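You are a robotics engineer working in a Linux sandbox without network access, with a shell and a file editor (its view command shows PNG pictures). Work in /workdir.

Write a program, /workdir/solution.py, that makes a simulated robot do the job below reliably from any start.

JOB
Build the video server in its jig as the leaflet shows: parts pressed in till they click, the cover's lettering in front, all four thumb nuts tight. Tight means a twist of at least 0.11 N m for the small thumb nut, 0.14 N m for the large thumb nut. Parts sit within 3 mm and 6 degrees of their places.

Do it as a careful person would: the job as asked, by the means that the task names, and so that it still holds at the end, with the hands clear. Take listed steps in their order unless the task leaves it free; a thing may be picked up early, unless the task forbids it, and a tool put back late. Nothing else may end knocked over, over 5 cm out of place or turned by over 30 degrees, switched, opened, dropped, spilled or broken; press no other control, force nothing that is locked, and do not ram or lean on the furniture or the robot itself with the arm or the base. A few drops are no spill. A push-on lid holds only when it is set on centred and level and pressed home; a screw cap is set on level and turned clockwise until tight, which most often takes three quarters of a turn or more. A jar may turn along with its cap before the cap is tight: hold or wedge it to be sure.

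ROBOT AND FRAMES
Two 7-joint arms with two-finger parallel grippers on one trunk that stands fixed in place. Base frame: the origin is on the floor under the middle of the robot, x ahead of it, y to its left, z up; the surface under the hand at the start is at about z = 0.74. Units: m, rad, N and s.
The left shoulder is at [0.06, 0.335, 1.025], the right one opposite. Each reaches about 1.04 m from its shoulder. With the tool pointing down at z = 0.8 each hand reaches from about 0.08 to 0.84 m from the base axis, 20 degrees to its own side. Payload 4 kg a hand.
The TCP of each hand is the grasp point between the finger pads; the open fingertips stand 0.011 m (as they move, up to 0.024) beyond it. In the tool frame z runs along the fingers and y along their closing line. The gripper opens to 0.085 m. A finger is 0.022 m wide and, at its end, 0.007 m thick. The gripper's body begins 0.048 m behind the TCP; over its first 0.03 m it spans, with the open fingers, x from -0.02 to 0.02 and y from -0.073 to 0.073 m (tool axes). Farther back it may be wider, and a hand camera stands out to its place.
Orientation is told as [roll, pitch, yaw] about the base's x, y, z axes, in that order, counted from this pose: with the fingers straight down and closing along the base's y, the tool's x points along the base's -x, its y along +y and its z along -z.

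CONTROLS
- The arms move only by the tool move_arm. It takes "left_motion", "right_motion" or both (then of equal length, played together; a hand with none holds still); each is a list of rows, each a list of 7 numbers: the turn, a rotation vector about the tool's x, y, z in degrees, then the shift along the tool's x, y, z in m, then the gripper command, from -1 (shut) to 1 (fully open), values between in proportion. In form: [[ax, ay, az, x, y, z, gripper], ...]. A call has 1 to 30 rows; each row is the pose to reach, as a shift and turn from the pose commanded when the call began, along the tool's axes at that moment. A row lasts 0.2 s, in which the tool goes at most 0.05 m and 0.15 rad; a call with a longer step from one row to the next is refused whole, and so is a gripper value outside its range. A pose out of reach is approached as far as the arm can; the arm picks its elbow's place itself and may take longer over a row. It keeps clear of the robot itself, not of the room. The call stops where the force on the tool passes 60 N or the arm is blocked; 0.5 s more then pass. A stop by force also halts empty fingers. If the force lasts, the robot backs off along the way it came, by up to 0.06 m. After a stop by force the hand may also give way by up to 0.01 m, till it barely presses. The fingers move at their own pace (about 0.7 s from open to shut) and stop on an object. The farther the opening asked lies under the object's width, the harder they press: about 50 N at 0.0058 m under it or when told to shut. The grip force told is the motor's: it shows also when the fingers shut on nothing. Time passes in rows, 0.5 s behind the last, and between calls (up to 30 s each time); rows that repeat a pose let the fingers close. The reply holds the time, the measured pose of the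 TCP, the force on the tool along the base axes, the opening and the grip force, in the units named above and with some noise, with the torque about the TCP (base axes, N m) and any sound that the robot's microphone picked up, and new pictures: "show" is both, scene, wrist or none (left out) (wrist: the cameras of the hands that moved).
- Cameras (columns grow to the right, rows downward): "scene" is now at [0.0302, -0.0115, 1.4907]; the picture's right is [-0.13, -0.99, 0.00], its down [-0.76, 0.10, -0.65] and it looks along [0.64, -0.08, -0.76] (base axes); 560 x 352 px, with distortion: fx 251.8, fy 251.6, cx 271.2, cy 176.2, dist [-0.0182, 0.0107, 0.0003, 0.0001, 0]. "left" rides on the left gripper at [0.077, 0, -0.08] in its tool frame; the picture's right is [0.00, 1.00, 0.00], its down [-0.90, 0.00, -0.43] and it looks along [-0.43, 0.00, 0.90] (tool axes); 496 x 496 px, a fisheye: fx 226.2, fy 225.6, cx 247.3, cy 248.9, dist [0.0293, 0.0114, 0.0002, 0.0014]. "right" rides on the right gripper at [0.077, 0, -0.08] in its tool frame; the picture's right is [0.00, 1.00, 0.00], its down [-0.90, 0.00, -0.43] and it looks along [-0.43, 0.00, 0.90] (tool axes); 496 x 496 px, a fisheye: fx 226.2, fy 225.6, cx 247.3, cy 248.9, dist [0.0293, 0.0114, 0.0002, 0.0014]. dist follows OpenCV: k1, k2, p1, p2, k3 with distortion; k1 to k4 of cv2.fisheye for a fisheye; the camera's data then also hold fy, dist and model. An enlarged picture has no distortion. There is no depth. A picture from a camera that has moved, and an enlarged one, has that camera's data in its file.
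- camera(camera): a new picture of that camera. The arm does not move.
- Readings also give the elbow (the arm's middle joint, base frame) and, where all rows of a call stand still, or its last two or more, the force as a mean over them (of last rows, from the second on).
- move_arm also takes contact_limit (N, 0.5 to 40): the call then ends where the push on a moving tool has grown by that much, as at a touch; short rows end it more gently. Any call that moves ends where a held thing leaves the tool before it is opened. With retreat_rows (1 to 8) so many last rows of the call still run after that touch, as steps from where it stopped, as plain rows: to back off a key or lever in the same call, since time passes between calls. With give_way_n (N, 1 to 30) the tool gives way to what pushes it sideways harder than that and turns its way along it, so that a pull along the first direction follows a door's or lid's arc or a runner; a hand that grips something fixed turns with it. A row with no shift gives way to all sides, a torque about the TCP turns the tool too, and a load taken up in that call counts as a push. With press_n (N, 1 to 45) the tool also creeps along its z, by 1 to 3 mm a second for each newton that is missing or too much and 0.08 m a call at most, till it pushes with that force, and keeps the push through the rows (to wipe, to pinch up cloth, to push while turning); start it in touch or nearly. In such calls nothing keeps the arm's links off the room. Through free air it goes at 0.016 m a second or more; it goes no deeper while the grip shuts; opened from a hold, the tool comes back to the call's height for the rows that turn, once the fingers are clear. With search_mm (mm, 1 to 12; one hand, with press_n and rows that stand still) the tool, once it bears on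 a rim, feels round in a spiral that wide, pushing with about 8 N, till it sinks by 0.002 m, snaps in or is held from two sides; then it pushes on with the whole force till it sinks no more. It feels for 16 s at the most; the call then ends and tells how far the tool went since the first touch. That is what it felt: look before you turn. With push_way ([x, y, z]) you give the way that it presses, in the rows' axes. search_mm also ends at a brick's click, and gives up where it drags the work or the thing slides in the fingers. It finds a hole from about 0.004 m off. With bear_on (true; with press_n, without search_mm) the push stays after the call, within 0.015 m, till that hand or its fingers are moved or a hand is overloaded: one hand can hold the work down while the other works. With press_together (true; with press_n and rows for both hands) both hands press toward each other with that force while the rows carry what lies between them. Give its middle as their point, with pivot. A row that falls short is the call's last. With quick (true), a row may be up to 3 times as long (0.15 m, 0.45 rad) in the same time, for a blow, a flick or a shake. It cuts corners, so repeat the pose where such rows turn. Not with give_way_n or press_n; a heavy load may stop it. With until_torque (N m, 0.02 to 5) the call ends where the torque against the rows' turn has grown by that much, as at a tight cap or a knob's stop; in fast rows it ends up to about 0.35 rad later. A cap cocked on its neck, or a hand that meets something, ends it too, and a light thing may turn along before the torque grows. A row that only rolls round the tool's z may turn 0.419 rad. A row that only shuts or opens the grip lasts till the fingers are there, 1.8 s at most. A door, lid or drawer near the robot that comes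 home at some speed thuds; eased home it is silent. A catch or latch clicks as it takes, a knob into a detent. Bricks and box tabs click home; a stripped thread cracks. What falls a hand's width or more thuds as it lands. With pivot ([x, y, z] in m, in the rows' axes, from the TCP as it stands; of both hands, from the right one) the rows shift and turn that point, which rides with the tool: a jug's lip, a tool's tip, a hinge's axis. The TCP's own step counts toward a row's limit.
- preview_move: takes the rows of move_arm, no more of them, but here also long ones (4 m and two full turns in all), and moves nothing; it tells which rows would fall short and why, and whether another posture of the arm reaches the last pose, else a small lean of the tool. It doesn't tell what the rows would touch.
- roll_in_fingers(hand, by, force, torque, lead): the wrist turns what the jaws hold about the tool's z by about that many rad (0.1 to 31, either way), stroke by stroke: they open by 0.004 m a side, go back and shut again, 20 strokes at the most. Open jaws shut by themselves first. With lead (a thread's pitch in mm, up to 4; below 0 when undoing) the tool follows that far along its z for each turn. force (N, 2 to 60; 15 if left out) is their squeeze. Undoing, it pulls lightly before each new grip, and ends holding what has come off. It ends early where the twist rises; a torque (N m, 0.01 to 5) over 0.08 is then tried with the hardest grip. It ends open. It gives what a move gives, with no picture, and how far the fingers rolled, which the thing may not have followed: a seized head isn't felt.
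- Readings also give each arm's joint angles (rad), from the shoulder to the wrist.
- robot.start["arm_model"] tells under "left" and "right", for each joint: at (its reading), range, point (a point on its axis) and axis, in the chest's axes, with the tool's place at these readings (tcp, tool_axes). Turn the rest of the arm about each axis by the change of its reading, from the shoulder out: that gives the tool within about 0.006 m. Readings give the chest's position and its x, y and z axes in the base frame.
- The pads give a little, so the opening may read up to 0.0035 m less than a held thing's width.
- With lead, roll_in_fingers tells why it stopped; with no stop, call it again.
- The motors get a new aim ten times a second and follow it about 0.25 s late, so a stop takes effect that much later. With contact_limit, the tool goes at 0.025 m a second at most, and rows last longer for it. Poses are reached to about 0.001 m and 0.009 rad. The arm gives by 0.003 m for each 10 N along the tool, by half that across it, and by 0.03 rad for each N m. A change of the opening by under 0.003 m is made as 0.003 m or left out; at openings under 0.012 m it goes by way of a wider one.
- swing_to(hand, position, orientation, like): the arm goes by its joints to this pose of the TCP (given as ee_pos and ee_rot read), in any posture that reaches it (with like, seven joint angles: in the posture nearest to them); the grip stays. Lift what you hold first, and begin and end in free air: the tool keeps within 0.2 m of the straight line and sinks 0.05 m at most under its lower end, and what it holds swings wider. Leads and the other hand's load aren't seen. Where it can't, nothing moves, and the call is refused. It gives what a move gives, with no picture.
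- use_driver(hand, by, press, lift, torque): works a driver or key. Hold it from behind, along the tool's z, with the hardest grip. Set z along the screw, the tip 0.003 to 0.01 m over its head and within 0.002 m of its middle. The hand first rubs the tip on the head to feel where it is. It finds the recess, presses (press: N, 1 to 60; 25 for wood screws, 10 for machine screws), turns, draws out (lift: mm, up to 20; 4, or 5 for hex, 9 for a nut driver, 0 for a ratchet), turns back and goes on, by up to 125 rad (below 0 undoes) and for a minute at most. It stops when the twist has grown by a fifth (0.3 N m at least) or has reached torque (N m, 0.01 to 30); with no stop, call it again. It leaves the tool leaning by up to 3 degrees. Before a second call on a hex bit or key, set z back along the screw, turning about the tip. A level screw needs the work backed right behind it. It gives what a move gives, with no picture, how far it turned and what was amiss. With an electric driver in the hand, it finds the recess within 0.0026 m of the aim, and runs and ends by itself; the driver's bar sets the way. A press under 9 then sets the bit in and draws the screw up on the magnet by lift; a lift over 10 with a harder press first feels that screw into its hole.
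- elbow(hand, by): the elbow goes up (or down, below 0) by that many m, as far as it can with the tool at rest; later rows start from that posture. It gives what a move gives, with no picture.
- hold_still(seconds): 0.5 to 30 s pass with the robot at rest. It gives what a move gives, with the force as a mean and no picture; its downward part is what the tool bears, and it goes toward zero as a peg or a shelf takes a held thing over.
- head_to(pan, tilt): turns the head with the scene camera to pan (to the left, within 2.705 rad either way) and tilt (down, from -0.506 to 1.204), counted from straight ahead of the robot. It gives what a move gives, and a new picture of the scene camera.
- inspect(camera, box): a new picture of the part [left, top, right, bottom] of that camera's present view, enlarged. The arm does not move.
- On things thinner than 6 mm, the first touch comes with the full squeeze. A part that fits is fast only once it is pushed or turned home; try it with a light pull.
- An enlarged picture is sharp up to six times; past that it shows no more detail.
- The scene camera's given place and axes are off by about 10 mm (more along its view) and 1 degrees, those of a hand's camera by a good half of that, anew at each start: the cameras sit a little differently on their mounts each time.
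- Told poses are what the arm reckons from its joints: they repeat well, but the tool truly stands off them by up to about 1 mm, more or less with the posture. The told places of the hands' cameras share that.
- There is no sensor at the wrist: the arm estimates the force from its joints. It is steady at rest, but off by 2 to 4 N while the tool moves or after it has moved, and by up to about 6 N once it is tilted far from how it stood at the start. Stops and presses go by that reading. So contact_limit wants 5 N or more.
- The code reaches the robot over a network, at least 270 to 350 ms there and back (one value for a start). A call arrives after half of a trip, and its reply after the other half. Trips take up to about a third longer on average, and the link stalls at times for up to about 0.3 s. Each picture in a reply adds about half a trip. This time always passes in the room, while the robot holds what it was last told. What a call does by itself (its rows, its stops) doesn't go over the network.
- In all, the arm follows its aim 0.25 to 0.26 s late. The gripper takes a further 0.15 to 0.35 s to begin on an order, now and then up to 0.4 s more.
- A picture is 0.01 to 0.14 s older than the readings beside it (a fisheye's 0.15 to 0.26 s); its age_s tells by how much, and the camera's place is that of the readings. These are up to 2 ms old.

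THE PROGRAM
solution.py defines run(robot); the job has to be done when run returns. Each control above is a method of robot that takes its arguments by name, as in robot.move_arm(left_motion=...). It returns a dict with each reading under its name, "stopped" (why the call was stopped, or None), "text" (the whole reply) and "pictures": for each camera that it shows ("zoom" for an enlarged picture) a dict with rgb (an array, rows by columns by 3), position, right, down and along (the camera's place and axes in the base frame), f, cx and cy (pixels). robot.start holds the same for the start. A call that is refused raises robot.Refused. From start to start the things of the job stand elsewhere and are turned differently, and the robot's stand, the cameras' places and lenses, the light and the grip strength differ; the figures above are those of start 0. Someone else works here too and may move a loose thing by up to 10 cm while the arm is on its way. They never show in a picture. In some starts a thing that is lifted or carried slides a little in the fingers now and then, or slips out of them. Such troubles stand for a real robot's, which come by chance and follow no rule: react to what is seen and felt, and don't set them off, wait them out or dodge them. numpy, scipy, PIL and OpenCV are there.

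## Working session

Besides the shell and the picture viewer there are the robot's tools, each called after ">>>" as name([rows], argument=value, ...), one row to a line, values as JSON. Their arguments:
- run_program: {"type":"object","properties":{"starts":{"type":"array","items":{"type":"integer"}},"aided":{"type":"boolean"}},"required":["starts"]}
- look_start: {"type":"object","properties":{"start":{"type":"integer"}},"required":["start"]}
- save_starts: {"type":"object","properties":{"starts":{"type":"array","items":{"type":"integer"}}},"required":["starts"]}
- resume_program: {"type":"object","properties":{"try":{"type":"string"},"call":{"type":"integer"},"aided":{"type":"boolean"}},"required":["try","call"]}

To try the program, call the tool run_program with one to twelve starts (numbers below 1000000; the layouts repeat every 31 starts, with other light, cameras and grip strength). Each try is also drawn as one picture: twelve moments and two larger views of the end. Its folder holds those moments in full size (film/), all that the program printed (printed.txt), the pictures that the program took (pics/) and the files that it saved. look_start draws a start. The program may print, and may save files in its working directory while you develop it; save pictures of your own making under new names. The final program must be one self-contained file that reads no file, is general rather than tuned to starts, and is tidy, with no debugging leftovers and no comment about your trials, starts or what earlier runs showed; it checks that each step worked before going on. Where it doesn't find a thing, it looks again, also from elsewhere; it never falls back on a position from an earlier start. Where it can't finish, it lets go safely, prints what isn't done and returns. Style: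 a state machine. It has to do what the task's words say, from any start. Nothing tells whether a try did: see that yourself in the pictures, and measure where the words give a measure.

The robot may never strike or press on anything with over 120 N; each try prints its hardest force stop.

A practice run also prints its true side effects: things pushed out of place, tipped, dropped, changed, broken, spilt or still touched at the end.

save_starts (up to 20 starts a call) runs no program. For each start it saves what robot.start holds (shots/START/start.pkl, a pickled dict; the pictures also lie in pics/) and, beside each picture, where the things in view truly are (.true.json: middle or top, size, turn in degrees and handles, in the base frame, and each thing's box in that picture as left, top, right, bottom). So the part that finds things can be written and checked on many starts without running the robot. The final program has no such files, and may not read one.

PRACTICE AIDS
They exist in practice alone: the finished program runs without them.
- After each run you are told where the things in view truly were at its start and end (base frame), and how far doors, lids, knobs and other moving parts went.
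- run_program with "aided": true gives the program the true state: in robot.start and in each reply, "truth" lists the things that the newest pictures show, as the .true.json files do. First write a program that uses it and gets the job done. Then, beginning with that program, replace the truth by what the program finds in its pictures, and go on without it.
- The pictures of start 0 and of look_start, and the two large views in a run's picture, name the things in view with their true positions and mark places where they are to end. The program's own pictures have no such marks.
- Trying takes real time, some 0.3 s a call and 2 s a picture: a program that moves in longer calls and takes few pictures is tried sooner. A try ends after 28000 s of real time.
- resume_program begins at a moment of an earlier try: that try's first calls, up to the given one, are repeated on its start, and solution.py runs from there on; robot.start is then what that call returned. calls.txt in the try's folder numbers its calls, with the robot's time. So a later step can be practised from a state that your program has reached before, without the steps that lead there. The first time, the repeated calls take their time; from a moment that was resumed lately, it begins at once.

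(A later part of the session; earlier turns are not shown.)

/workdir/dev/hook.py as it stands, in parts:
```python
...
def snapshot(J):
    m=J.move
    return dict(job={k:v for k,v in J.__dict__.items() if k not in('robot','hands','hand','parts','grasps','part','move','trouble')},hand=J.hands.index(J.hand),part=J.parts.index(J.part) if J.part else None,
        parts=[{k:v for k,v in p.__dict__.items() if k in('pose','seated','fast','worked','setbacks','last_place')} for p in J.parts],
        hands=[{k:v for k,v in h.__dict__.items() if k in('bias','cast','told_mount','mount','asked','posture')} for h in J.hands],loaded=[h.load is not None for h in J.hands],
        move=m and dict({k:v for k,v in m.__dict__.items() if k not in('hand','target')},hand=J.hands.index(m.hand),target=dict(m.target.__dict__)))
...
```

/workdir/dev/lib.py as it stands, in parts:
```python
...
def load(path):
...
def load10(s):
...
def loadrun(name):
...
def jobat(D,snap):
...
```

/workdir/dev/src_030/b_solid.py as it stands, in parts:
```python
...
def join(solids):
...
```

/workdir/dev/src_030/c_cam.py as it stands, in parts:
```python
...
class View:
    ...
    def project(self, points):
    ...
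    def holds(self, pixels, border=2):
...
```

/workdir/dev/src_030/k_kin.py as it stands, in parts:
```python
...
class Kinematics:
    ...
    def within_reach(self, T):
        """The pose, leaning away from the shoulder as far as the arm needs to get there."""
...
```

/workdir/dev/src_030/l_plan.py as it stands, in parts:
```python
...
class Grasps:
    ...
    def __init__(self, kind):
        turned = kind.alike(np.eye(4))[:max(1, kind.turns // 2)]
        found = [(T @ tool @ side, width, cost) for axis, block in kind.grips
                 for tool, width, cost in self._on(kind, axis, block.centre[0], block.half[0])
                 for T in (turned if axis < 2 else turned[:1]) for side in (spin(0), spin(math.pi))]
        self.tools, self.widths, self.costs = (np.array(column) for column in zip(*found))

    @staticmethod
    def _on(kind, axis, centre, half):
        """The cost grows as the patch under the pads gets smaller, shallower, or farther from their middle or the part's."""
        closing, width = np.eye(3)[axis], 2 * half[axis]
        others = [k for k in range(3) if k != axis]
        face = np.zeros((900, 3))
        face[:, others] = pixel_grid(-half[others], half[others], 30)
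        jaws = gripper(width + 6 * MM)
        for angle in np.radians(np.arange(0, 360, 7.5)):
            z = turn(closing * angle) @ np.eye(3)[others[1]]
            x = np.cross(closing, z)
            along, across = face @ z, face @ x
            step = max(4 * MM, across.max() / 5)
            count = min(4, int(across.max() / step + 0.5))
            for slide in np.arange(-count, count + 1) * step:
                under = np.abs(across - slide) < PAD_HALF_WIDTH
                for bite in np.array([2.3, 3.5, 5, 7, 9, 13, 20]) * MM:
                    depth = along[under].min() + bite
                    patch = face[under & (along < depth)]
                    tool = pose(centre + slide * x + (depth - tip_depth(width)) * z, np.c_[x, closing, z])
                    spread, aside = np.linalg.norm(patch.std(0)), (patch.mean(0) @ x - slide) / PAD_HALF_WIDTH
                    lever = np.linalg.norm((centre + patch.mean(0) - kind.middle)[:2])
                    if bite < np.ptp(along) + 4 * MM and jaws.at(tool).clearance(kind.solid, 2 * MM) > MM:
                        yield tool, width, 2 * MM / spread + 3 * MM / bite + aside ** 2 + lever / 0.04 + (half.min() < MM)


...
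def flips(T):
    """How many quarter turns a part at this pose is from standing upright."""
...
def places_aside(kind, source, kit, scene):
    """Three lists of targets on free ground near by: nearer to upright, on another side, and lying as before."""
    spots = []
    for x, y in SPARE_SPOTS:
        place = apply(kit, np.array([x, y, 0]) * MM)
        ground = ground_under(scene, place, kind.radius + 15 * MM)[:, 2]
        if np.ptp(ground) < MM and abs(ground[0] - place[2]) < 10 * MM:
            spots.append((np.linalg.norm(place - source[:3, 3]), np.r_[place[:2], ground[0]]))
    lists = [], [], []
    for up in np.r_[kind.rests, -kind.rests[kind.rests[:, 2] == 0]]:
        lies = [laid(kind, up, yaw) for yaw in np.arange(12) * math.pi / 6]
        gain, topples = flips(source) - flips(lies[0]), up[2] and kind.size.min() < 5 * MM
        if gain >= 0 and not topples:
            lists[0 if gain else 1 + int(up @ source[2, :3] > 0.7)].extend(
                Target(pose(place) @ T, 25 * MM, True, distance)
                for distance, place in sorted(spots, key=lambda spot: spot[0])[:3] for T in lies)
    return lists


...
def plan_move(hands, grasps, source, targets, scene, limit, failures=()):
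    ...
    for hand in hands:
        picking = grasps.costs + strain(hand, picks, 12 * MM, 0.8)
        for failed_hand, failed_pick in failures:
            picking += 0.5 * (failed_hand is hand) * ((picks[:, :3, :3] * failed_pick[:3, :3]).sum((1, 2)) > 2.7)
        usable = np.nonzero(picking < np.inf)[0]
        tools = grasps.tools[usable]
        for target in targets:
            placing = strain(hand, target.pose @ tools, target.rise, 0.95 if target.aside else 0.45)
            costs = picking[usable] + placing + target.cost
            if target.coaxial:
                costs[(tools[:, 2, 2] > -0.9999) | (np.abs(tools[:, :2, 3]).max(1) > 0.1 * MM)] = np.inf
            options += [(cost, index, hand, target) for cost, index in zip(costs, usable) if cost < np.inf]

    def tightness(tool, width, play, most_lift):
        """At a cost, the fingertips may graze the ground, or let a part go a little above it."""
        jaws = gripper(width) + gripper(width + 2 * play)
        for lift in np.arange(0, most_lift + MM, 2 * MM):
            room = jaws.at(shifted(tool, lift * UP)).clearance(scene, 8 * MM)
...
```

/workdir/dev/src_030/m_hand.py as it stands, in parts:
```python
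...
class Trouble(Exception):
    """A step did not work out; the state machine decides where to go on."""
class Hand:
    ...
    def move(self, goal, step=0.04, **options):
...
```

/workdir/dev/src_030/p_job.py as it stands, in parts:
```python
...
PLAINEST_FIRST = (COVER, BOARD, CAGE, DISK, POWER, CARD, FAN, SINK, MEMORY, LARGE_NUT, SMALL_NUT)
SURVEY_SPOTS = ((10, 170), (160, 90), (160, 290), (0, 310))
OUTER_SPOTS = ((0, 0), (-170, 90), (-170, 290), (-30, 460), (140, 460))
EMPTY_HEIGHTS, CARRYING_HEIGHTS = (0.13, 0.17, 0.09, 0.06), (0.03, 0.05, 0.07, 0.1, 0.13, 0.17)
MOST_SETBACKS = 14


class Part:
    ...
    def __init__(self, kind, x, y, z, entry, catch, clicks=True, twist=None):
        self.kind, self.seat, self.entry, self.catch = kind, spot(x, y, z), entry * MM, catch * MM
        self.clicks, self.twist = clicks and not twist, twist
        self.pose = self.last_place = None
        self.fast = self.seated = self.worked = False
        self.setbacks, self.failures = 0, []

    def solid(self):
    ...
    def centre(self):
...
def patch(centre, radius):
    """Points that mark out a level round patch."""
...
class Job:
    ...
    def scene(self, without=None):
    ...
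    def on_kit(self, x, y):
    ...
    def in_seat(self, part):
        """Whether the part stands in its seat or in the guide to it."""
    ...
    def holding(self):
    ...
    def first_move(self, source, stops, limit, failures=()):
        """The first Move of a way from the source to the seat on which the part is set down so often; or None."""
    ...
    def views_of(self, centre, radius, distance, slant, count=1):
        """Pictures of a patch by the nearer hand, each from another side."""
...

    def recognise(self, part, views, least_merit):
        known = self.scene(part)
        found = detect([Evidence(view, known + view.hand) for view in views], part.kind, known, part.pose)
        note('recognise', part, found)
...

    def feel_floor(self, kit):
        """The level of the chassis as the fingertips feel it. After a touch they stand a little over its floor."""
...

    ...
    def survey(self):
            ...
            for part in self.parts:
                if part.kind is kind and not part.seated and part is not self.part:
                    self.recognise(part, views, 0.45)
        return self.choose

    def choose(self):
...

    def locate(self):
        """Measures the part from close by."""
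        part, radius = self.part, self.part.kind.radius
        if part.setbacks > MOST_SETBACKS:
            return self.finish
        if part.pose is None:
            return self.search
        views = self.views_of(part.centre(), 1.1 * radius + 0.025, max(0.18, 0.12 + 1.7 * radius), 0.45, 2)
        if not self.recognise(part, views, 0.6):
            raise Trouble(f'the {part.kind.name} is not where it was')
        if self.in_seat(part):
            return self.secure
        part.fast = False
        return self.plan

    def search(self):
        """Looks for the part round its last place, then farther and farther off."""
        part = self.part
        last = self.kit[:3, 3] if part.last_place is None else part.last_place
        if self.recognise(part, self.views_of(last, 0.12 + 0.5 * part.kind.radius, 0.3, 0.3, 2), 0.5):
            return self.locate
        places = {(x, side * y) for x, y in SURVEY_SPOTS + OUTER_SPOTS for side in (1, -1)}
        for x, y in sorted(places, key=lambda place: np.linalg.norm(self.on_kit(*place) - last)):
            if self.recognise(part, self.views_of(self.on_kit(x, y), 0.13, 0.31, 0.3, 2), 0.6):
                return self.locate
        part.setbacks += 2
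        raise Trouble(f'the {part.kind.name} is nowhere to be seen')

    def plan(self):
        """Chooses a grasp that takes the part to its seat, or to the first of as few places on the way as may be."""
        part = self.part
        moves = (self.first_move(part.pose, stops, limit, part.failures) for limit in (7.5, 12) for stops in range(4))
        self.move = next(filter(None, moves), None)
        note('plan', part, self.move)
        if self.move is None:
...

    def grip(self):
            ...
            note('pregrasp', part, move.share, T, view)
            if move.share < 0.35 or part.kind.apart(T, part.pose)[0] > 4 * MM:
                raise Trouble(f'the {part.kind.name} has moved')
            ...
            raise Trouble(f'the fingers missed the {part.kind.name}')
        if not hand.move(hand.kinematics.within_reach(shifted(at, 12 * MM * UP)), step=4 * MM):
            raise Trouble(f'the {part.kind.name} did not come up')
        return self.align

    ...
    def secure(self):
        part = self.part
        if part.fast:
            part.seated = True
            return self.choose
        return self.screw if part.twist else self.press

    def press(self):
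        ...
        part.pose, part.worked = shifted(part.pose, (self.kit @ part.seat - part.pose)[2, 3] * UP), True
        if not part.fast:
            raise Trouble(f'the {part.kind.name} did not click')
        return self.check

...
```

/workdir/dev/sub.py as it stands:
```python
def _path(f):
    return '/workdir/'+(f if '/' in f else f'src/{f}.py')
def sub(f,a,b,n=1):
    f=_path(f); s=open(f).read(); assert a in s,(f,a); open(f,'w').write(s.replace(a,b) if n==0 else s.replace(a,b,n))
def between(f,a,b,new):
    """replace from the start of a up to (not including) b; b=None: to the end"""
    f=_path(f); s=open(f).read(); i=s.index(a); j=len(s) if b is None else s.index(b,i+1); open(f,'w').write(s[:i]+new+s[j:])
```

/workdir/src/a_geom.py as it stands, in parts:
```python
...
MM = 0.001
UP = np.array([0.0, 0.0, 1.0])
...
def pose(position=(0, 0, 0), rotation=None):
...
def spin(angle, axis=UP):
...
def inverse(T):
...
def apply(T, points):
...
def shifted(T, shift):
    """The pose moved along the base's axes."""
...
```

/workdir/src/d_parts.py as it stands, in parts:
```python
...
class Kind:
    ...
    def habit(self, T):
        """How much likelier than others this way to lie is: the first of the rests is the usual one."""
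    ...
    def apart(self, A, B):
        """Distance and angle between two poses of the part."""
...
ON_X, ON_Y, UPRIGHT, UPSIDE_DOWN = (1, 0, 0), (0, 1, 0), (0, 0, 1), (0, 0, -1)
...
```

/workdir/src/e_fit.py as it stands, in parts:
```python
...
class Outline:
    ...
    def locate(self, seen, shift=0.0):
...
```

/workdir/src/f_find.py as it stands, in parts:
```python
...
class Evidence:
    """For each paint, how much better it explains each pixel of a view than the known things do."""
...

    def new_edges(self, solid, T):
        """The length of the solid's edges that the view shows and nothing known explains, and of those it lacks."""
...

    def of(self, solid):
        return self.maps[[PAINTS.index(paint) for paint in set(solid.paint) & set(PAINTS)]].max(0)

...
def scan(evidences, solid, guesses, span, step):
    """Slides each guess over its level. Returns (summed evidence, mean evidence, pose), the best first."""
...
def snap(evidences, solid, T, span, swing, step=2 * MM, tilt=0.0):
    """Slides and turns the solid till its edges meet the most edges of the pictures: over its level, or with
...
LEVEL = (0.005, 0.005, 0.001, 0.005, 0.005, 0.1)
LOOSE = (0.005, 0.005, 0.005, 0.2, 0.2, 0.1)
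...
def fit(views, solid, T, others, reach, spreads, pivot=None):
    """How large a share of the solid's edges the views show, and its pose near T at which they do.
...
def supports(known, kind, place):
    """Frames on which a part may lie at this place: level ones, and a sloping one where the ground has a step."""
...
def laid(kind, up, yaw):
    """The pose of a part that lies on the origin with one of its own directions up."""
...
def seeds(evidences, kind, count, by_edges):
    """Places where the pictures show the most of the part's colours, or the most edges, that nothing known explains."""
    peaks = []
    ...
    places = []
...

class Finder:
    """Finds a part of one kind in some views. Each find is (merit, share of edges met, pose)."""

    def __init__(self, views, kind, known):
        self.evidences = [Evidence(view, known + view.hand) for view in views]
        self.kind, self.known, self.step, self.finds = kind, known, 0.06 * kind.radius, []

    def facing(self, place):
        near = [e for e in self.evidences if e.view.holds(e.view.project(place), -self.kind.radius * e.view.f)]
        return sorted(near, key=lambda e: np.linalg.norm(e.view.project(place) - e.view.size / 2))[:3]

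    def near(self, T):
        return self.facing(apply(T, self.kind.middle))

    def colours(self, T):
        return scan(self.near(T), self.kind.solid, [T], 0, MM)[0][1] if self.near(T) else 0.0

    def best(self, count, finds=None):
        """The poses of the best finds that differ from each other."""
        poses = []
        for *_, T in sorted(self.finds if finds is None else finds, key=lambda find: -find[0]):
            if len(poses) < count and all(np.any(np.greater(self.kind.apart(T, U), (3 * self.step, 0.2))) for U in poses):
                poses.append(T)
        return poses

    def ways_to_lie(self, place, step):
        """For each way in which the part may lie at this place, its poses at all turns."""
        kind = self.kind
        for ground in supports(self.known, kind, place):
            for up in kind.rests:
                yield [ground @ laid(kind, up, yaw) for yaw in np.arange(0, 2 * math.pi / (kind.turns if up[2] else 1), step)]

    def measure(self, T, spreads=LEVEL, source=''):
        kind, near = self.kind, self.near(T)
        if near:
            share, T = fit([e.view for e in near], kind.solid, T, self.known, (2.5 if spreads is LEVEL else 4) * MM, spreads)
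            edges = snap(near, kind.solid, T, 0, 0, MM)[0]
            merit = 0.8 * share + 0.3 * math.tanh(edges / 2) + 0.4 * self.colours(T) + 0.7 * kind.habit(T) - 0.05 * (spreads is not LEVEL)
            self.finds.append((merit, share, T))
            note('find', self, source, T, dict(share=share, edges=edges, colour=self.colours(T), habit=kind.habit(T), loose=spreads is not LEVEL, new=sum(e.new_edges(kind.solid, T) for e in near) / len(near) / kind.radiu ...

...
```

```bash
cd /workdir && cat > dev/lr <<'E'
#!/bin/bash
# lr run fromcall tocall [grep]
awk -v a=$2 -v b=$3 '/^\[/{c=substr($1,2)+0; if(c>=a&&c<=b)print}' /workdir/runs/$1/log.txt | grep -v '# cost\|== \|# find' | grep -E "${4:-.}" | cut -c1-${W:-190} | head -${N:-40}
E
chmod +x dev/lr; for r in 023_start0 023_start8 028_start8 028_start1 028_start19 029_start2 030_start2; do echo $r; grep -E '# (down|searched)' runs/$r/log.txt | grep -v 'w 0.0$' | awk -F'[][]' '{split($3,n," "); split($4,v," "); printf "%s:%s%s(%s,%s,%s) ", substr(n[2],1,1), n[3], (n[3]=="small"||n[3]=="large"||n[3]=="disk")?substr(n[4],1,1):"", v[1],v[2],v[3]}' | cut -c1-900; echo; done; cat dev/b1.txt
```

```text
023_start0
d:main(-0.49,0.07,-0.56) d:smallt(-0.17,0.39,-1.01) d:smallt(0.16,-0.04,5.16) s:smallt(-2.44,-0.54,-0.44) d:power(0.08,0.28,1.12) d:network(-0.38,-0.08,-1.12) d:network(0.08,-0.06,5.98) s:network(-0.92,0.64,4.48) d:memory(0.55,0.11,-0.46) d:memory(-0.56,-0.27,6.12) s:memory(-2.26,-0.97,4.52) d:heat(0.59,0.5,1.48) d:cooling(0.19,0.18,3.7) s:cooling(-2.61,-1.72,0.6) d:diskc(0.33,0.73,1.13) d:smalld(-0.78,0.04,24.68) s:smalld(-3.98,-0.76,0.78) d:smalld(-0.21,0.45,1.53) d:server(-0.92,0.19,-1.12) d:larget(-0.07,-0.21,2.01) s:larget(-1.07,0.29,-1.89) d:larget(-0.3,0.93,0.21) 

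023_start8
d:main(0.72,-0.34,-0.64) d:smallt(0.22,0.23,-0.35) d:smallt(0.09,-0.3,5.08) s:smallt(-0.91,-2.1,-0.52) d:power(-0.05,-0.93,1.36) 

028_start8
d:main(0.36,0.74,-0.3) d:smallt(0.13,-0.11,-0.3) d:smallt(0.38,0.27,-0.64) d:power(0.4,-0.49,1.02) d:network(-0.24,0.05,-0.3) d:network(0.16,1.27,3.2) d:network(0.1,-0.32,6.43) s:network(-2.,1.18,5.13) d:memory(0.01,-0.35,5.24) s:memory(0.01,0.15,4.24) d:heat(0.1,0.12,0.8) d:cooling(0.54,0.13,1.42) d:diskc(0.28,0.55,1.44) d:smalld(0.82,0.49,2.62) d:smalld(0.6,0.83,1.58) d:server(0.43,0.39,-0.49) d:larget(-0.41,-0.02,-0.61) d:larget(0.33,-0.21,-0.2) 

028_start1
d:main(0.21,-0.3,-0.21) d:smallt(-0.19,-0.4,2.37) d:smallt(-0.91,0.69,0.2) d:smallt(0.18,0.4,0.1) d:smallt(0.55,0.62,-0.08) d:smallt(0.1,0.01,-0.14) d:smallt(0.49,-0.05,0.11) d:smallt(0.03,-0.05,-0.21) d:smallt(0.17,-0.14,0.08) d:smallt(-0.57,0.01,0.23) d:smallt(-0.16,0.23,-0.08) d:smallt(0.5,0.15,-0.38) d:smallt(0.72,0.35,-0.04) d:smallt(0.33,-0.07,0.09) d:smallt(-0.1,0.2,0.2) d:smallt(-0.04,0.11,0.01) d:smallt(0.43,0.32,-0.1) d:smallt(0.14,0.13,0.11) d:smallt(0.04,-0.37,0.45) d:smallt(0.16,-0.17,0.22) d:smallt(-0.,-0.22,-0.22) d:smallt(-0.06,-0.71,0.17) d:smallt(0.2,-0.63,-0.32) d:smallt(0.3,0.14,-0.17) d:smallt(0.08,-0.32,-0.15) d:smallt(-0.39,-0.47,-0.06) d:smallt(-0.01,-0.27,-0.37) d:smallt(-0.25,-0.52,-0.29) d:smallt(-0.06,0.31,0.17) d:smallt(-0.18,0.14,-0.57) d:smallt(-0.28,-0.37,-0.23) d:smallt(-0.48,0.02,-0.04) d:smallt(-0.53,-0.37,-0.25) d:smallt(-0.33,-0.48,-0.09) d:smallt(0.3

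028_start19
d:main(0.09,0.05,-0.27) d:smallt(0.08,-0.02,-0.87) d:smallt(0.12,-0.,-1.1) d:power(-0.04,0.62,0.53) d:network(0.33,0.04,-1.05) d:network(0.27,-0.02,5.24) d:memory(0.42,-0.31,0.89) d:memory(0.6,-0.21,-0.53) 

029_start2
d:main(-0.1,-0.43,-0.52) d:smallt(0.39,-0.53,-0.26) d:smallt(0.32,-0.01,1.05) d:smallt(0.06,0.11,-0.32) d:smallt(-0.27,-0.48,0.52) d:smallt(0.3,0.66,0.) d:power(0.52,-0.41,-0.26) d:power(0.57,0.82,-0.69) d:power(0.95,0.47,-1.03) d:power(0.22,0.07,0.74) d:network(-0.54,0.02,-0.) 

030_start2
d:network(-0.2,-0.43,5.93) s:network(-0.9,-0.73,4.43) d:memory(-0.14,0.06,1.25) d:memory(0.2,-0.05,6.51) s:memory(-7.7,-0.15,2.51) d:memory(-0.23,0.33,1.34) d:memory(0.35,0.,6.34) s:memory(-5.05,-0.6,4.34) d:heat(-0.09,0.05,0.3) d:heat(0.13,0.41,-0.79) d:heat(0.27,-0.15,1.15) d:cooling(-0.07,0.05,0.17) d:cooling(0.39,-0.18,1.29) d:diskc(0.53,-0.58,-0.66) d:diskc(0.07,0.22,-0.63) d:diskc(-0.23,0.95,0.83) d:smalld(0.91,-0.44,0.35) 
```

```bash
cd /workdir && for r in 023_start0 028_start8 028_start19; do grep -E '# plan mem' runs/$r/log.txt | cut -c1-190 | head -4; done; n=$(grep -E '# down memory' runs/028_start8/log.txt | head -1 | cut -d' ' -f1 | tr -d '['); dev/lr 028_start8 $((n-3)) $((n+12)); dev/lr 030_start2 1692 1696; cat dev/b1.txt
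```

```text
[227 705s] # plan memory module left tool [-0.    0.   33.27] z [ 0.  0. -1.] y [ 0. -1.  0.] w 68.0 aside [-30.   200.    -0.16] tilts [1, 0]
[242 742s] # plan memory module right tool [ 0.    0.   37.91] z [ 0. -0. -1.] y [1. 0. 0.] w 3.0  [-42.   21.   11.6] tilts [0, 0]
[316 877s] # plan memory module left tool [-3.98  0.   43.71] z [ 0.1 -0.  -1. ] y [-1.  -0.  -0.1] w 3.0  [-42.   21.   11.6] tilts [5, 6]
[278 733s] # plan memory module left tool [-3.78  0.   41.72] z [ 0.1 -0.  -1. ] y [1.  0.  0.1] w 3.0  [-42.   21.   11.6] tilts [5, 6]
[300 776s] # plan memory module left tool [-3.38  0.   37.74] z [ 0.1 -0.  -1. ] y [-1.  -0.  -0.1] w 3.0  [-42.   21.   11.6] tilts [5, 6]
[361 909s] # plan memory module right tool [  0.   -10.65  37.91] z [ 0. -0. -1.] y [-1. -0.  0.] w 3.0  [-42.   21.   11.6] tilts [1, 0]
[405 1008s] # plan memory module left tool [ 0.    0.   37.91] z [ 0. -0. -1.] y [-1. -0.  0.] w 3.0  [-42.   21.   11.6] tilts [8, 0]
[330 904s]     move_arm {'contact_limit': 7} stopped in row 7 (left hand): CONTACT 
[330 904s] # down memory module [ 0.01 -0.35  5.24 -0.02 -0.18 -0.19] F [-1.6  0.  -0.2] w 0.0028
[331 921s]     move_arm {'press_n': 12, 'push_way': [-0.12, 0.16, 0.98], 'search_mm': 4.0}  {'the left tool went since the first touch': [0.0, 0.0004, -0.0011]}
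[331 921s] # searched memory module [ 0.01  0.15  4.24 -0.13 -0.52 -0.19] F [-1.   -0.81  7.94] w 0.0028
[333 924s] # pressed 14 [-0.1   0.1  -0.1  -0.17 -0.34 -0.  ] F [-2.23  0.56 11.91] w 0.0028
[334 926s] # pressed 24 [ 0.   -0.1  -1.9  -0.4  -0.57  0.  ] F [-3.91  2.1  22.19] w 0.0028
[335 928s]     move_arm {'press_n': 34, 'push_way': [-0.13, 0.17, 0.98]}  {'heard': 'snap'}
[335 928s] # pressed 34 [-0.2  -0.3  -5.5  -0.52 -0.97  0.  ] F [-3.95  1.89 31.08] w 0.0028
[336 930s] # pressed 0 [-0.2  -0.3  -5.5  -0.63 -0.75  0.06] F [-0.6 -0.7  0.9] w 0.0028
[340 934s] # check memory module 0.73 [ 0.48 -0.61 -0.74 -0.34 -0.44 -0.19] err [ 0.52  0.36 -0.94] tilt 1/1
[1692 3696s] # recognise disk cage 1.15/0.89 1.15/0.88 1.14/0.88 err [ 0.35  0.03 -0.06] tilt 90/90
[1692 3696s] # plan disk cage right tool [26.6   0.   40.26] z [-0.5   0.   -0.87] y [0. 1. 0.] w 52.0  [  0.  -63.    3.6] tilts [60, 30]
[1695 3705s] # pregrasp disk cage 0.34 [ 0.38 -0.09  0.07 -0.26 -0.22 -0.23] err [ 0.78 -0.03 -0.08] tilt 90/90
[1695 3705s] !! TROUBLE the disk cage has moved
```

```bash
cd /workdir; cat > dev/p.py <<'E'
exec(open('/workdir/dev/sub.py').read())
sub('l_plan',"""        self.tools, self.widths, self.costs = (np.array(column) for column in zip(*found))
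""","""        self.tools, self.widths, self.costs, self.edgewise = (np.array(column) for column in zip(*found))
""")
sub('l_plan',"found = [(T @ tool @ side, width, cost) for axis","found = [(T @ tool @ side, width, cost, block.half.min() < MM) for axis")
sub('l_plan',"""poses of the tool in the part's frame, with their widths and costs.\"\"\"""","""poses of the tool in the part's frame, with their widths and costs.

    A card held edgewise can swing in the fingers, so that it is better carried that way than pressed in.\"\"\"""")
sub('l_plan',"""                    spread, aside = np.linalg.norm(patch.std(0)), (patch""","""                    spread, aside = np.linalg.norm(patch.std(0)) + 1e-6, (patch""")
sub('l_plan'," + lever / 0.04 + (half.min() < MM)"," + lever / 0.04")
sub('l_plan',"            costs = picking[usable] + placing + target.cost\n","            costs = picking[usable] + placing + target.cost + grasps.edgewise[usable] * (1 if target.aside else 6)\n")
sub('l_plan',"""        gain, topples = flips(source) - flips(lies[0]), up[2] and kind.size.min() < 5 * MM
        if gain >= 0 and not topples:""","""        gain = flips(source) - flips(lies[0])
        if gain >= 0:""")
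sub('p_job',"""        moves = (self.first_move(part.pose, stops, limit, part.failures) for limit in (7.5, 12) for stops in range(4))
""","""        moves = (self.first_move(part.pose, stops, limit, part.failures)
                 for limit in (7.5, 12)[part.setbacks > 7:] for stops in range(4))
""")
sub('p_job',"move.share < 0.35 or part","move.share < 0.27 or part")
E
python dev/p.py; cat > dev/replan.py <<'E'
exec(open('/workdir/dev/lib.py').read())
COST=[0]
def note(w,*a):
    if w=='cost': COST[0]=a[0]
pat=sys.argv[1]; G=functools.lru_cache(None)(Grasps)
for name in sys.argv[2:]:
    D=pickle.load(open(f'/workdir/runs/{name}/dev.pkl','rb'))
    for key,s in D['states'].items():
        if key[1]!='plan' or (name[:3]=='030' and key[0]>1950): continue
        J=jobat(D,s); J.grasps=G; p=J.part
        if not any(w in p.kind.name for w in pat.split(',')): continue
        J.kit=pose(J.kit[:3,3],Rotation.from_matrix(J.kit[:3,:3]).as_matrix()); p.setbacks=0; t0=time.time()
        try: J.plan(); m=J.move; print(name,key[0],p.kind.name,'flips',flips(p.pose),m.hand.name,'w',round(m.width*1000),'aside' if m.target.aside else 'SEAT',flips(m.target.pose),np.round((inverse(J.kit)@m.target.pose)[:3,3]*1000),'tilts',[round(float(np.degrees(np.arccos(-(T@m.tool)[2,2].clip(-1,1))))) for T in (p.pose,m.target.pose)],'cost',round(COST[0],1),'t',round(time.time()-t0))
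        except Trouble as e: print(name,key[0],p.kind.name,'NONE',round(time.time()-t0))
E
export OMP_NUM_THREADS=1 OPENBLAS_NUM_THREADS=1; timeout 500 python dev/replan.py memory,card 028_start8 029_start2 030_start2 | head -30; cat dev/b1.txt
```

```text
028_start8 226 network card flips 1 left w 44 aside 1 [-40. 283.   5.] tilts [0, 0] cost 0.7 t 7
028_start8 246 network card flips 1 left w 44 aside 0 [-30. 300.  -0.] tilts [22, 68] cost 0.7 t 0
028_start8 267 network card flips 1 right w 44 aside 0 [-30. 300.  -0.] tilts [23, 68] cost 0.7 t 1
028_start8 289 network card flips 0 left w 10 SEAT 0 [-8. -8. 12.] tilts [0, 0] cost 0.7 t 0
028_start8 316 memory module flips 0 left w 68 SEAT 0 [-42.  21.  12.] tilts [0, 0] cost 7.2 t 1
029_start2 633 network card flips 1 left w 44 aside 0 [-30. 200.  -0.] tilts [45, 45] cost 0.7 t 0
029_start2 654 network card flips 0 right w 10 SEAT 0 [-8. -8. 12.] tilts [0, 0] cost 0.7 t 0
029_start2 692 network card flips 0 right w 10 SEAT 0 [-8. -8. 12.] tilts [0, 0] cost 0.7 t 0
030_start2 693 network card flips 0 right w 10 SEAT 0 [-8. -8. 12.] tilts [0, 0] cost 0.7 t 0
030_start2 722 memory module flips 0 left w 68 SEAT 0 [-42.  21.  12.] tilts [0, 0] cost 7.2 t 1
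030_start2 1061 memory module flips 0 left w 3 SEAT 0 [-42.  21.  12.] tilts [0, 0] cost 0.8 t 0
030_start2 1099 memory module flips 1 right w 68 aside 0 [-140.   50.   -8.] tilts [17, 45] cost 0.8 t 1
030_start2 1118 memory module flips 1 right w 68 aside 0 [-140.   50.   -8.] tilts [37, 52] cost 0.8 t 1
030_start2 1151 memory module flips 1 left w 68 aside 0 [-140.   50.   -8.] tilts [44, 60] cost 0.8 t 0
030_start2 1171 memory module flips 1 right w 68 aside 0 [-140.   -0.   -8.] tilts [60, 30] cost 0.8 t 32
```

```bash
cd /workdir && sed -i 's/(1 if target.aside else 6)/(1 if target.aside else 7.5)/' src/l_plan.py; for i in $(seq 56); do pgrep -f bench2.py >/dev/null || break; sleep 10; done; cat dev/b1.txt
```

```text
46 028_start1 604 search small thumb nut tilt 180 true 1.08/0.80 false 1.13/0.78 [ 1. -0. -0.]
72 028_start19 294 search memory module tilt 0 true 0.61/0.64 false 0.57/0.58 [-2.  1.  8.]
115 030_start2 744 search memory module tilt 0 true 0.74/0.61 false 0.78/0.89 [ 91. -84.   2.]
205 030_start2 1661 sample1 disk cage tilt 3 true 1.17/0.75 false 1.18/0.90 [ 0. -1. -0.]
visible 131 best right 128 false [(0.74, 146), (0.72, 128), (0.69, 221), (0.67, 188), (0.64, 184), (0.56, 126), (0.56, 122), (0.55, 174), (0.55, 152), (0.55, 142), (0.54, 144), (0.53, 156)] 27 cpu 4.0 37.8
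```

```bash
cd /workdir && cat > dev/t.py <<'E'
import pickle,numpy as np,itertools
R=pickle.load(open('/workdir/dev/b1.pkl','rb'))
cases=[]
for i,vis,some,F,dt in R:
    if not F: continue
    X=np.array([[f[4]['share'],np.arcsinh(f[4]['edges']),f[4]['colour'],f[4]['habit'],f[4]['loose'],np.arcsinh(f[4]['new'][0]-0.5*f[4]['new'][2]-0.3*f[4]['new'][1])] for f,r in F]); y=np.array([r for f,r in F])
    P=np.array([f[2][:3,3] for f,r in F])
    far=np.array([not y.any() or np.linalg.norm(P[y]-p,axis=1).min()>0.035 for p in P])
    cases.append((i,vis,some,X,y,far))
def ev(w,show=False):
    mt=[];mf=[];gaps=[]
    for i,vis,some,X,y,far in cases:
        m=X@w
        if vis and y.any():
            mt.append((m[y].max(),i))
            if (~y).any(): gaps.append((m[y].max()-m[~y].max(),i))
        if (not some or (vis and y.any())) and far.any(): mf.append((m[far].max(),i))
    f=lambda l:' '.join(f'{a:.2f}({b})' for a,b in l)
    print(w,'\n true low',f(sorted(mt)[:9]),'\n false hi',f(sorted(mf)[::-1][:9]),'\n gaps',f(sorted(gaps)[:9]))
for w in ([.5,.22,.3,.4,-.03,0],[.5,.15,.3,.4,-.03,0],[.4,.2,.4,.3,-.03,0],[.4,0,.3,.3,-.03,.2],[.3,.1,.3,.3,-.03,.1]): ev(np.array(w))
import collections
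print(collections.Counter(max((f for f,r in F if r),key=lambda f:f[0])[3] for i,vis,some,F,dt in R if any(r for f,r in F)))
E
python dev/t.py
```

```text
[ 0.5   0.22  0.3   0.4  -0.03  0.  ] 
 true low 0.42(72) 0.65(116) 0.71(115) 0.72(112) 0.79(133) 0.80(224) 0.81(228) 0.84(159) 0.87(134) 
 false hi 0.75(164) 0.68(217) 0.64(146) 0.63(188) 0.62(115) 0.62(128) 0.60(204) 0.57(184) 0.52(114) 
 gaps -0.03(72) 0.01(46) 0.04(115) 0.04(20) 0.04(212) 0.06(161) 0.06(21) 0.07(201) 0.09(116)
[ 0.5   0.15  0.3   0.4  -0.03  0.  ] 
 true low 0.40(72) 0.51(116) 0.57(115) 0.62(133) 0.62(112) 0.64(228) 0.66(224) 0.67(159) 0.69(134) 
 false hi 0.60(164) 0.58(217) 0.54(115) 0.53(146) 0.52(128) 0.50(204) 0.47(188) 0.46(221) 0.46(114) 
 gaps -0.00(46) 0.03(115) 0.03(72) 0.03(20) 0.05(161) 0.06(212) 0.06(21) 0.07(201) 0.08(205)
[ 0.4   0.2   0.4   0.3  -0.03  0.  ] 
 true low 0.34(72) 0.51(116) 0.56(115) 0.63(133) 0.64(112) 0.68(228) 0.68(224) 0.70(159) 0.73(134) 
 false hi 0.65(164) 0.64(217) 0.56(188) 0.55(204) 0.51(146) 0.50(128) 0.49(184) 0.48(115) 0.42(224) 
 gaps -0.00(72) 0.02(46) 0.03(20) 0.03(212) 0.04(115) 0.05(21) 0.05(161) 0.07(201) 0.09(59)
[ 0.4   0.    0.3   0.3  -0.03  0.2 ] 
 true low 0.43(72) 0.50(116) 0.58(115) 0.62(196) 0.65(112) 0.68(133) 0.69(159) 0.71(134) 0.72(228) 
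 false hi 0.55(164) 0.54(217) 0.49(114) 0.49(115) 0.45(146) 0.44(204) 0.44(221) 0.41(224) 0.39(184) 
 gaps 0.02(46) 0.04(20) 0.04(115) 0.04(161) 0.05(212) 0.09(201) 0.11(116) 0.11(162) 0.12(199)
[ 0.3   0.1   0.3   0.3  -0.03  0.1 ] 
 true low 0.31(72) 0.47(116) 0.53(115) 0.56(112) 0.61(133) 0.63(224) 0.64(159) 0.64(228) 0.67(134) 
 false hi 0.54(164) 0.51(217) 0.44(204) 0.42(146) 0.41(115) 0.38(114) 0.37(224) 0.36(128) 0.36(221) 
 gaps 0.02(46) 0.02(212) 0.03(20) 0.04(115) 0.04(161) 0.06(201) 0.07(72) 0.08(210) 0.10(162)
Counter({'expected': 55, 'colour': 54, 'edges': 12, 'tumble': 7, 'tumbleexp': 3, 'flip': 2, 'tumble2': 2})
```

```bash
cd /workdir && cat > dev/p.py <<'E'
exec(open('/workdir/dev/sub.py').read())
between('f_find','    def new_edges(self','    def of(self, solid):','')
between('f_find','class Finder:',None,'''class Finder:
    """Finds a part of one kind in some views. Each find is (merit, share of edges met, pose)."""

    def __init__(self, views, kind, known, twins):
        self.evidences = [Evidence(view, known + view.hand) for view in views]
        self.kind, self.known, self.twins = kind, known, twins
        self.step, self.finds = 0.06 * kind.radius, []

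    def find(self, expected, thorough):
        """All finds, the best first. A thorough search goes on by edges and tilts unless the best is plain."""
        self.by_colours()
        for T in expected:
            self.measure(T, LEVEL)
        if thorough and not (self.finds and self.finds[0][0] > 0.85 and self.finds[0][1] > 0.7):
            self.by_edges()
            for T in self.distinct(self.finds, 3) + expected:
                self.tumble(T)
            for T in self.distinct(self.finds, 1):
                self.tumble(T)
        if self.finds and UPSIDE_DOWN in map(tuple, self.kind.rests):
            middle = pose(self.kind.middle)
            self.measure(self.finds[0][2] @ middle @ spin(math.pi, ON_X) @ inverse(middle), LOOSE)
        return self.finds

    def facing(self, place):
        """The evidence of the views that show this place best."""
        near = [e for e in self.evidences if e.view.holds(e.view.project(place), -self.kind.radius * e.view.f)]
        return sorted(near, key=lambda e: np.linalg.norm(e.view.project(place) - e.view.size / 2))[:3]

    def near(self, T):
        return self.facing(apply(T, self.kind.middle))

    def rating(self, edges, T):
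        colours = scan(self.near(T), self.kind.solid, [T], 0, MM)[0][1] if self.near(T) else -1.0
        return 0.2 * math.asinh(edges) + 0.3 * colours + 0.4 * self.kind.habit(T)

    def distinct(self, rated, count):
        """The best rated poses that differ from each other."""
        poses = []
        for *_, T in sorted(rated, key=lambda entry: -entry[0]):
            if all(np.greater(self.kind.apart(T, U), (3 * self.step, 0.2)).any() for U in poses[:count]):
                poses.append(T)
        return poses[:count]

    def ways_to_lie(self, place, step):
        """For each way in which the part may lie at this place, its poses at all turns."""
        kind = self.kind
        return [[ground @ laid(kind, up, yaw) for yaw in np.arange(0, 2 * math.pi / (kind.turns if up[2] else 1), step)]
                for ground in supports(self.known, kind, place) for up in kind.rests]

    def measure(self, T, spreads):
        kind, near, loose = self.kind, self.near(T), spreads is LOOSE
        if near:
            share, T = fit([e.view for e in near], kind.solid, T, self.known, (4 if loose else 2.5) * MM, spreads)
            if all(kind.apart(T, twin)[0] > 0.7 * kind.size.min() for twin in self.twins):
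                merit = 0.5 * share + self.rating(snap(near, kind.solid, T, 0, 0, MM)[0], T) - 0.04 * loose
                self.finds = sorted(self.finds + [(merit, share, T)], key=lambda find: -find[0])

    def measure_best(self, snapped, count):
        for T in self.distinct([(self.rating(edges, T), T) for edges, T in snapped], count):
            self.measure(T, LEVEL if np.abs(self.kind.rests @ T[2, :3]).max() > 0.9999 else LOOSE)

    def by_colours(self):
        kind, guesses = self.kind, []
        for place in filter(self.facing, seeds(self.evidences, kind, 6, by_edges=False)):
            near = self.facing(place)
            for lies in self.ways_to_lie(place, np.clip(8 * MM / kind.radius, 0.1, 0.35)):
                chosen = []
                for total, _, T in scan(near, kind.solid, lies, 0.6 * kind.radius, 0.1 * kind.radius):
                    if len(chosen) < (4 if kind.turns == 1 else 2) and all(kind.apart(T, U)[1] > 0.6 for U in chosen):
                        chosen.append(T)
                        guesses.append((total / len(near) * (1 + 5 * kind.habit(T)), T))
        span, step = max(4 * MM, 0.25 * kind.radius), np.clip(kind.radius / 25, MM, 2 * MM)
        self.measure_best([snap(self.near(T), kind.solid, T, span, 0.15, step)
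                           for _, T in sorted(guesses, key=lambda guess: -guess[0])[:14]], 4)

    def by_edges(self):
        kind = self.kind
        places = seeds(self.evidences, kind, 2, by_edges=False) + seeds(self.evidences, kind, 4, by_edges=True)
        self.measure_best([snap(self.facing(place), kind.solid, T, 0.7 * kind.radius, 0.25, self.step)
                           for place in places for lies in self.ways_to_lie(place, 0.52) for T in lies], 5)

    def tumble(self, T):
        self.measure(snap(self.near(T), self.kind.solid, T, 4 * self.step, 0.12, self.step, tilt=0.3)[1], LOOSE)
''')
sub('f_find','''    """Places where the pictures show the most of the part's colours, or the most edges, that nothing known explains."""''','''    """Places where the pictures show the most of the part's colours, or of edges, that nothing known explains."""''')
between('p_job','    def recognise(self, part','    def feel_floor','''    def recognise(self, part, views, least_merit, thorough=True):
        """Whether these views show the part. Its pose is then the one found, and else unknown."""
        twins = [other.pose for other in self.parts
                 if other.kind is part.kind and other is not part and other.pose is not None]
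        expected = [self.kit @ part.seat] * thorough if part.pose is None else [part.pose]
        finds = Finder(views, part.kind, self.scene(part), twins).find(expected, thorough)
        note('recognise', part, finds)
        part.pose = finds[0][2] if finds and finds[0][0] > least_merit else None
        return part.pose is not None

    def look_closely(self, part):
        """Whether two close views bear out where the part is thought to be."""
        radius = part.kind.radius
        views = self.views_of(part.centre(), 1.1 * radius + 0.025, max(0.18, 0.12 + 1.7 * radius), 0.45, 2)
        if self.recognise(part, views, SURE):
            part.last_place = part.centre()
        return part.pose is not None

''')
sub('p_job',"MOST_SETBACKS = 14\n","LIKELY, SURE = 0.52, 0.66\nMOST_SETBACKS = 14\n")
sub('p_job',"""                if part.kind is kind and not part.seated and part is not self.part:
                    self.recognise(part, views, 0.45)
""","""                if part.kind is kind and not part.seated and part is not self.part:
                    if self.recognise(part, views, LIKELY, thorough=False):
                        part.last_place = part.centre()
""")
between('p_job','    def locate(self):','    def plan(self):','''    def locate(self):
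        """Measures the part from close by."""
        part = self.part
        if part.setbacks > MOST_SETBACKS:
            return self.finish
        if part.pose is None:
            return self.search
        if not self.look_closely(part):
            raise Trouble(f'the {part.kind.name} is not where it was')
        return self.judge

    def search(self):
        """Looks for the part round its last place, then farther and farther off."""
        part = self.part
        last = self.kit[:3, 3] if part.last_place is None else part.last_place
        places = [self.on_kit(x, y) for x, y in {(x, side * y) for x, y in SURVEY_SPOTS + OUTER_SPOTS for side in (1, -1)}]
        for place in [last] + sorted(places, key=lambda place: np.linalg.norm(place - last)):
            views = self.views_of(place, 0.12 + 0.5 * part.kind.radius, 0.3, 0.35, 2)
            if self.recognise(part, views, LIKELY) and self.look_closely(part):
                return self.judge
        part.setbacks += 2
        raise Trouble(f'the {part.kind.name} is nowhere to be seen')

    def judge(self):
        """A part that stands in its seat only has to be made fast, unless it will not go down from there."""
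        part = self.part
        if self.in_seat(part) and part.vain_presses < 2:
            return self.secure
        part.fast, part.vain_presses = False, 0
        return self.plan

''')
sub('p_job',"        self.setbacks, self.failures = 0, []\n","        self.setbacks = self.vain_presses = 0\n        self.failures = []\n")
sub('p_job',"""        if not part.fast:
            raise Trouble(f'the {part.kind.name} did not click')""","""        if not part.fast:
            part.vain_presses += 1
            raise Trouble(f'the {part.kind.name} did not click')""")
sub('p_job',"""        if not hand.move(hand.kinematics.within_reach(shifted(at, 12 * MM * UP)), step=4 * MM):
            raise Trouble(f'the {part.kind.name} did not come up')""","""        pull = min(40, 18 + 8 * len(part.failures))
        if not hand.move(hand.kinematics.within_reach(shifted(at, 12 * MM * UP)), step=4 * MM, contact_limit=pull):
            if self.holding():
                hand.move(at)
                hand.load = None
            raise Trouble(f'the {part.kind.name} did not come up')""")
sub('p_job',"""        if part.fast:
            part.seated = True
            return self.choose""","""        if part.fast:
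            part.seated, part.pose = True, self.kit @ part.seat
            return self.choose""")
E
python dev/p.py; sed -i "s/'setbacks','last_place')/'setbacks','last_place','vain_presses','drops','failures_')/" dev/hook.py
cat > dev/survey.py <<'E'
exec(open('/workdir/dev/lib.py').read())
import multiprocessing as mp, json
cv2.setNumThreads(1)
LAST=[None]
def note(w,*a):
    if w=='recognise': LAST[0]=a[1]
def one(name):
    if name[:3]=='010':
        s=int(name.split('start')[1]); V,K=load10(s); views=[v for v in V if v.name!='cal']
        D=pickle.load(open('/workdir/runs/029_start2/dev.pkl','rb')); J=jobat(D,[s for k,s in D['states'].items() if k[1]=='survey'][0]); J.kit=K
        truth={}
        for f in glob.glob(f'/workdir/shots/{s}/**/*.true.json',recursive=True):
            o=json.load(open(f)); o=o if isinstance(o,list) else o['things']
            for t in o: truth.setdefault(t['name'],[]).append(dict(centre=t.get('centre') or t.get('middle')))
    else:
        V,D=loadrun(name); key=[k for k in D['states'] if k[1]=='survey'][0]; J=jobat(D,D['states'][key]); views=[v for v in V if v.state=='survey'][:8]
        truth={}
        for v in views:
            for k,l in v.o['truth'].items(): truth.setdefault(k,[]).extend(l)
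    out=[]; t0=time.process_time()
    for kind in PLAINEST_FIRST:
        for p in J.parts:
            if p.kind is kind:
                J.recognise(p,views,LIKELY,False); F=LAST[0]
                e=lambda T:min([np.linalg.norm(apply(T,kind.middle)-t['centre'])*1000 for t in truth.get(kind.name,[])]+[999])
                out.append(f"{kind.name.split()[-1][:3]} {F[0][0]:.2f}"+(f"(ERR{e(F[0][2]):.0f})" if e(F[0][2])>3.5 else '') if F else kind.name+' NONE')
    return name+' '+' '.join(out)+f' cpu {time.process_time()-t0:.0f}'
with mp.Pool(2) as P:
    for r in P.imap(one,sys.argv[1:]): print(r,flush=True)
E
export OMP_NUM_THREADS=1 OPENBLAS_NUM_THREADS=1; ls shots | head -3; ls shots/0 shots/0/*| head -20; timeout 560 python dev/survey.py 028_start8 028_start1 028_start19 029_start2 023_start0 010_start10 2>&1 | tail -12
```

```text
0
1
10
shots/0/start.pkl

shots/0:
pics
start.pkl

shots/0/pics:
000_left.json
000_left.png
000_left.true.json
000_right.json
000_right.png
000_right.true.json
000_scene.json
000_scene.png
000_scene.true.json
028_start8 cov 0.76 boa 1.21 cag 1.03 dis 1.00 dis 0.89 blo 0.99 car 1.05 fan 0.99 sin 1.10 mod 0.75 nut 1.15 nut 1.02 nut 1.07 nut 0.90 cpu 66
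028_start1 cov 0.75 boa 1.20 cag 1.06 dis 0.75 dis 0.94 blo 1.19 car 0.82 fan 1.07 sin 1.22 mod 0.81 nut 1.14 nut 1.13 nut 1.06 nut 1.06 cpu 54
028_start19 cov 0.75 boa 1.19 cag 1.03 dis 1.01 dis 0.79 blo 1.08 car 1.12 fan 1.17 sin 1.02(ERR4) mod 0.80 nut 1.05 nut 1.03 nut 1.07 nut 1.06 cpu 50
029_start2 cov 0.74 boa 1.19 cag 1.01 dis 0.99 dis 0.82 blo 1.01 car 1.12 fan 1.10 sin 1.01 mod 0.80 nut 1.18 nut 0.91 nut 1.09 nut 1.04 cpu 56
023_start0 cov 0.81 boa 1.10(ERR4) cag 1.02 dis 0.97(ERR4) dis 0.79 blo 1.12 car 1.13 fan 1.20 sin 0.97(ERR4) mod 0.75(ERR9) nut 1.07 nut 0.99 nut 1.10 nut 1.08 cpu 57
010_start10 cov 0.63 boa 1.06 cag 1.01 dis 0.29(ERR647) dis 0.29(ERR647) blo 0.96 car 1.01 fan -0.22(ERR780) sin 0.05(ERR576) mod 0.27(ERR543) nut -0.24(ERR495) nut -0.24(ERR495) nut 1.34(ERR307) nut 1.31(ERR345) cpu 37
```

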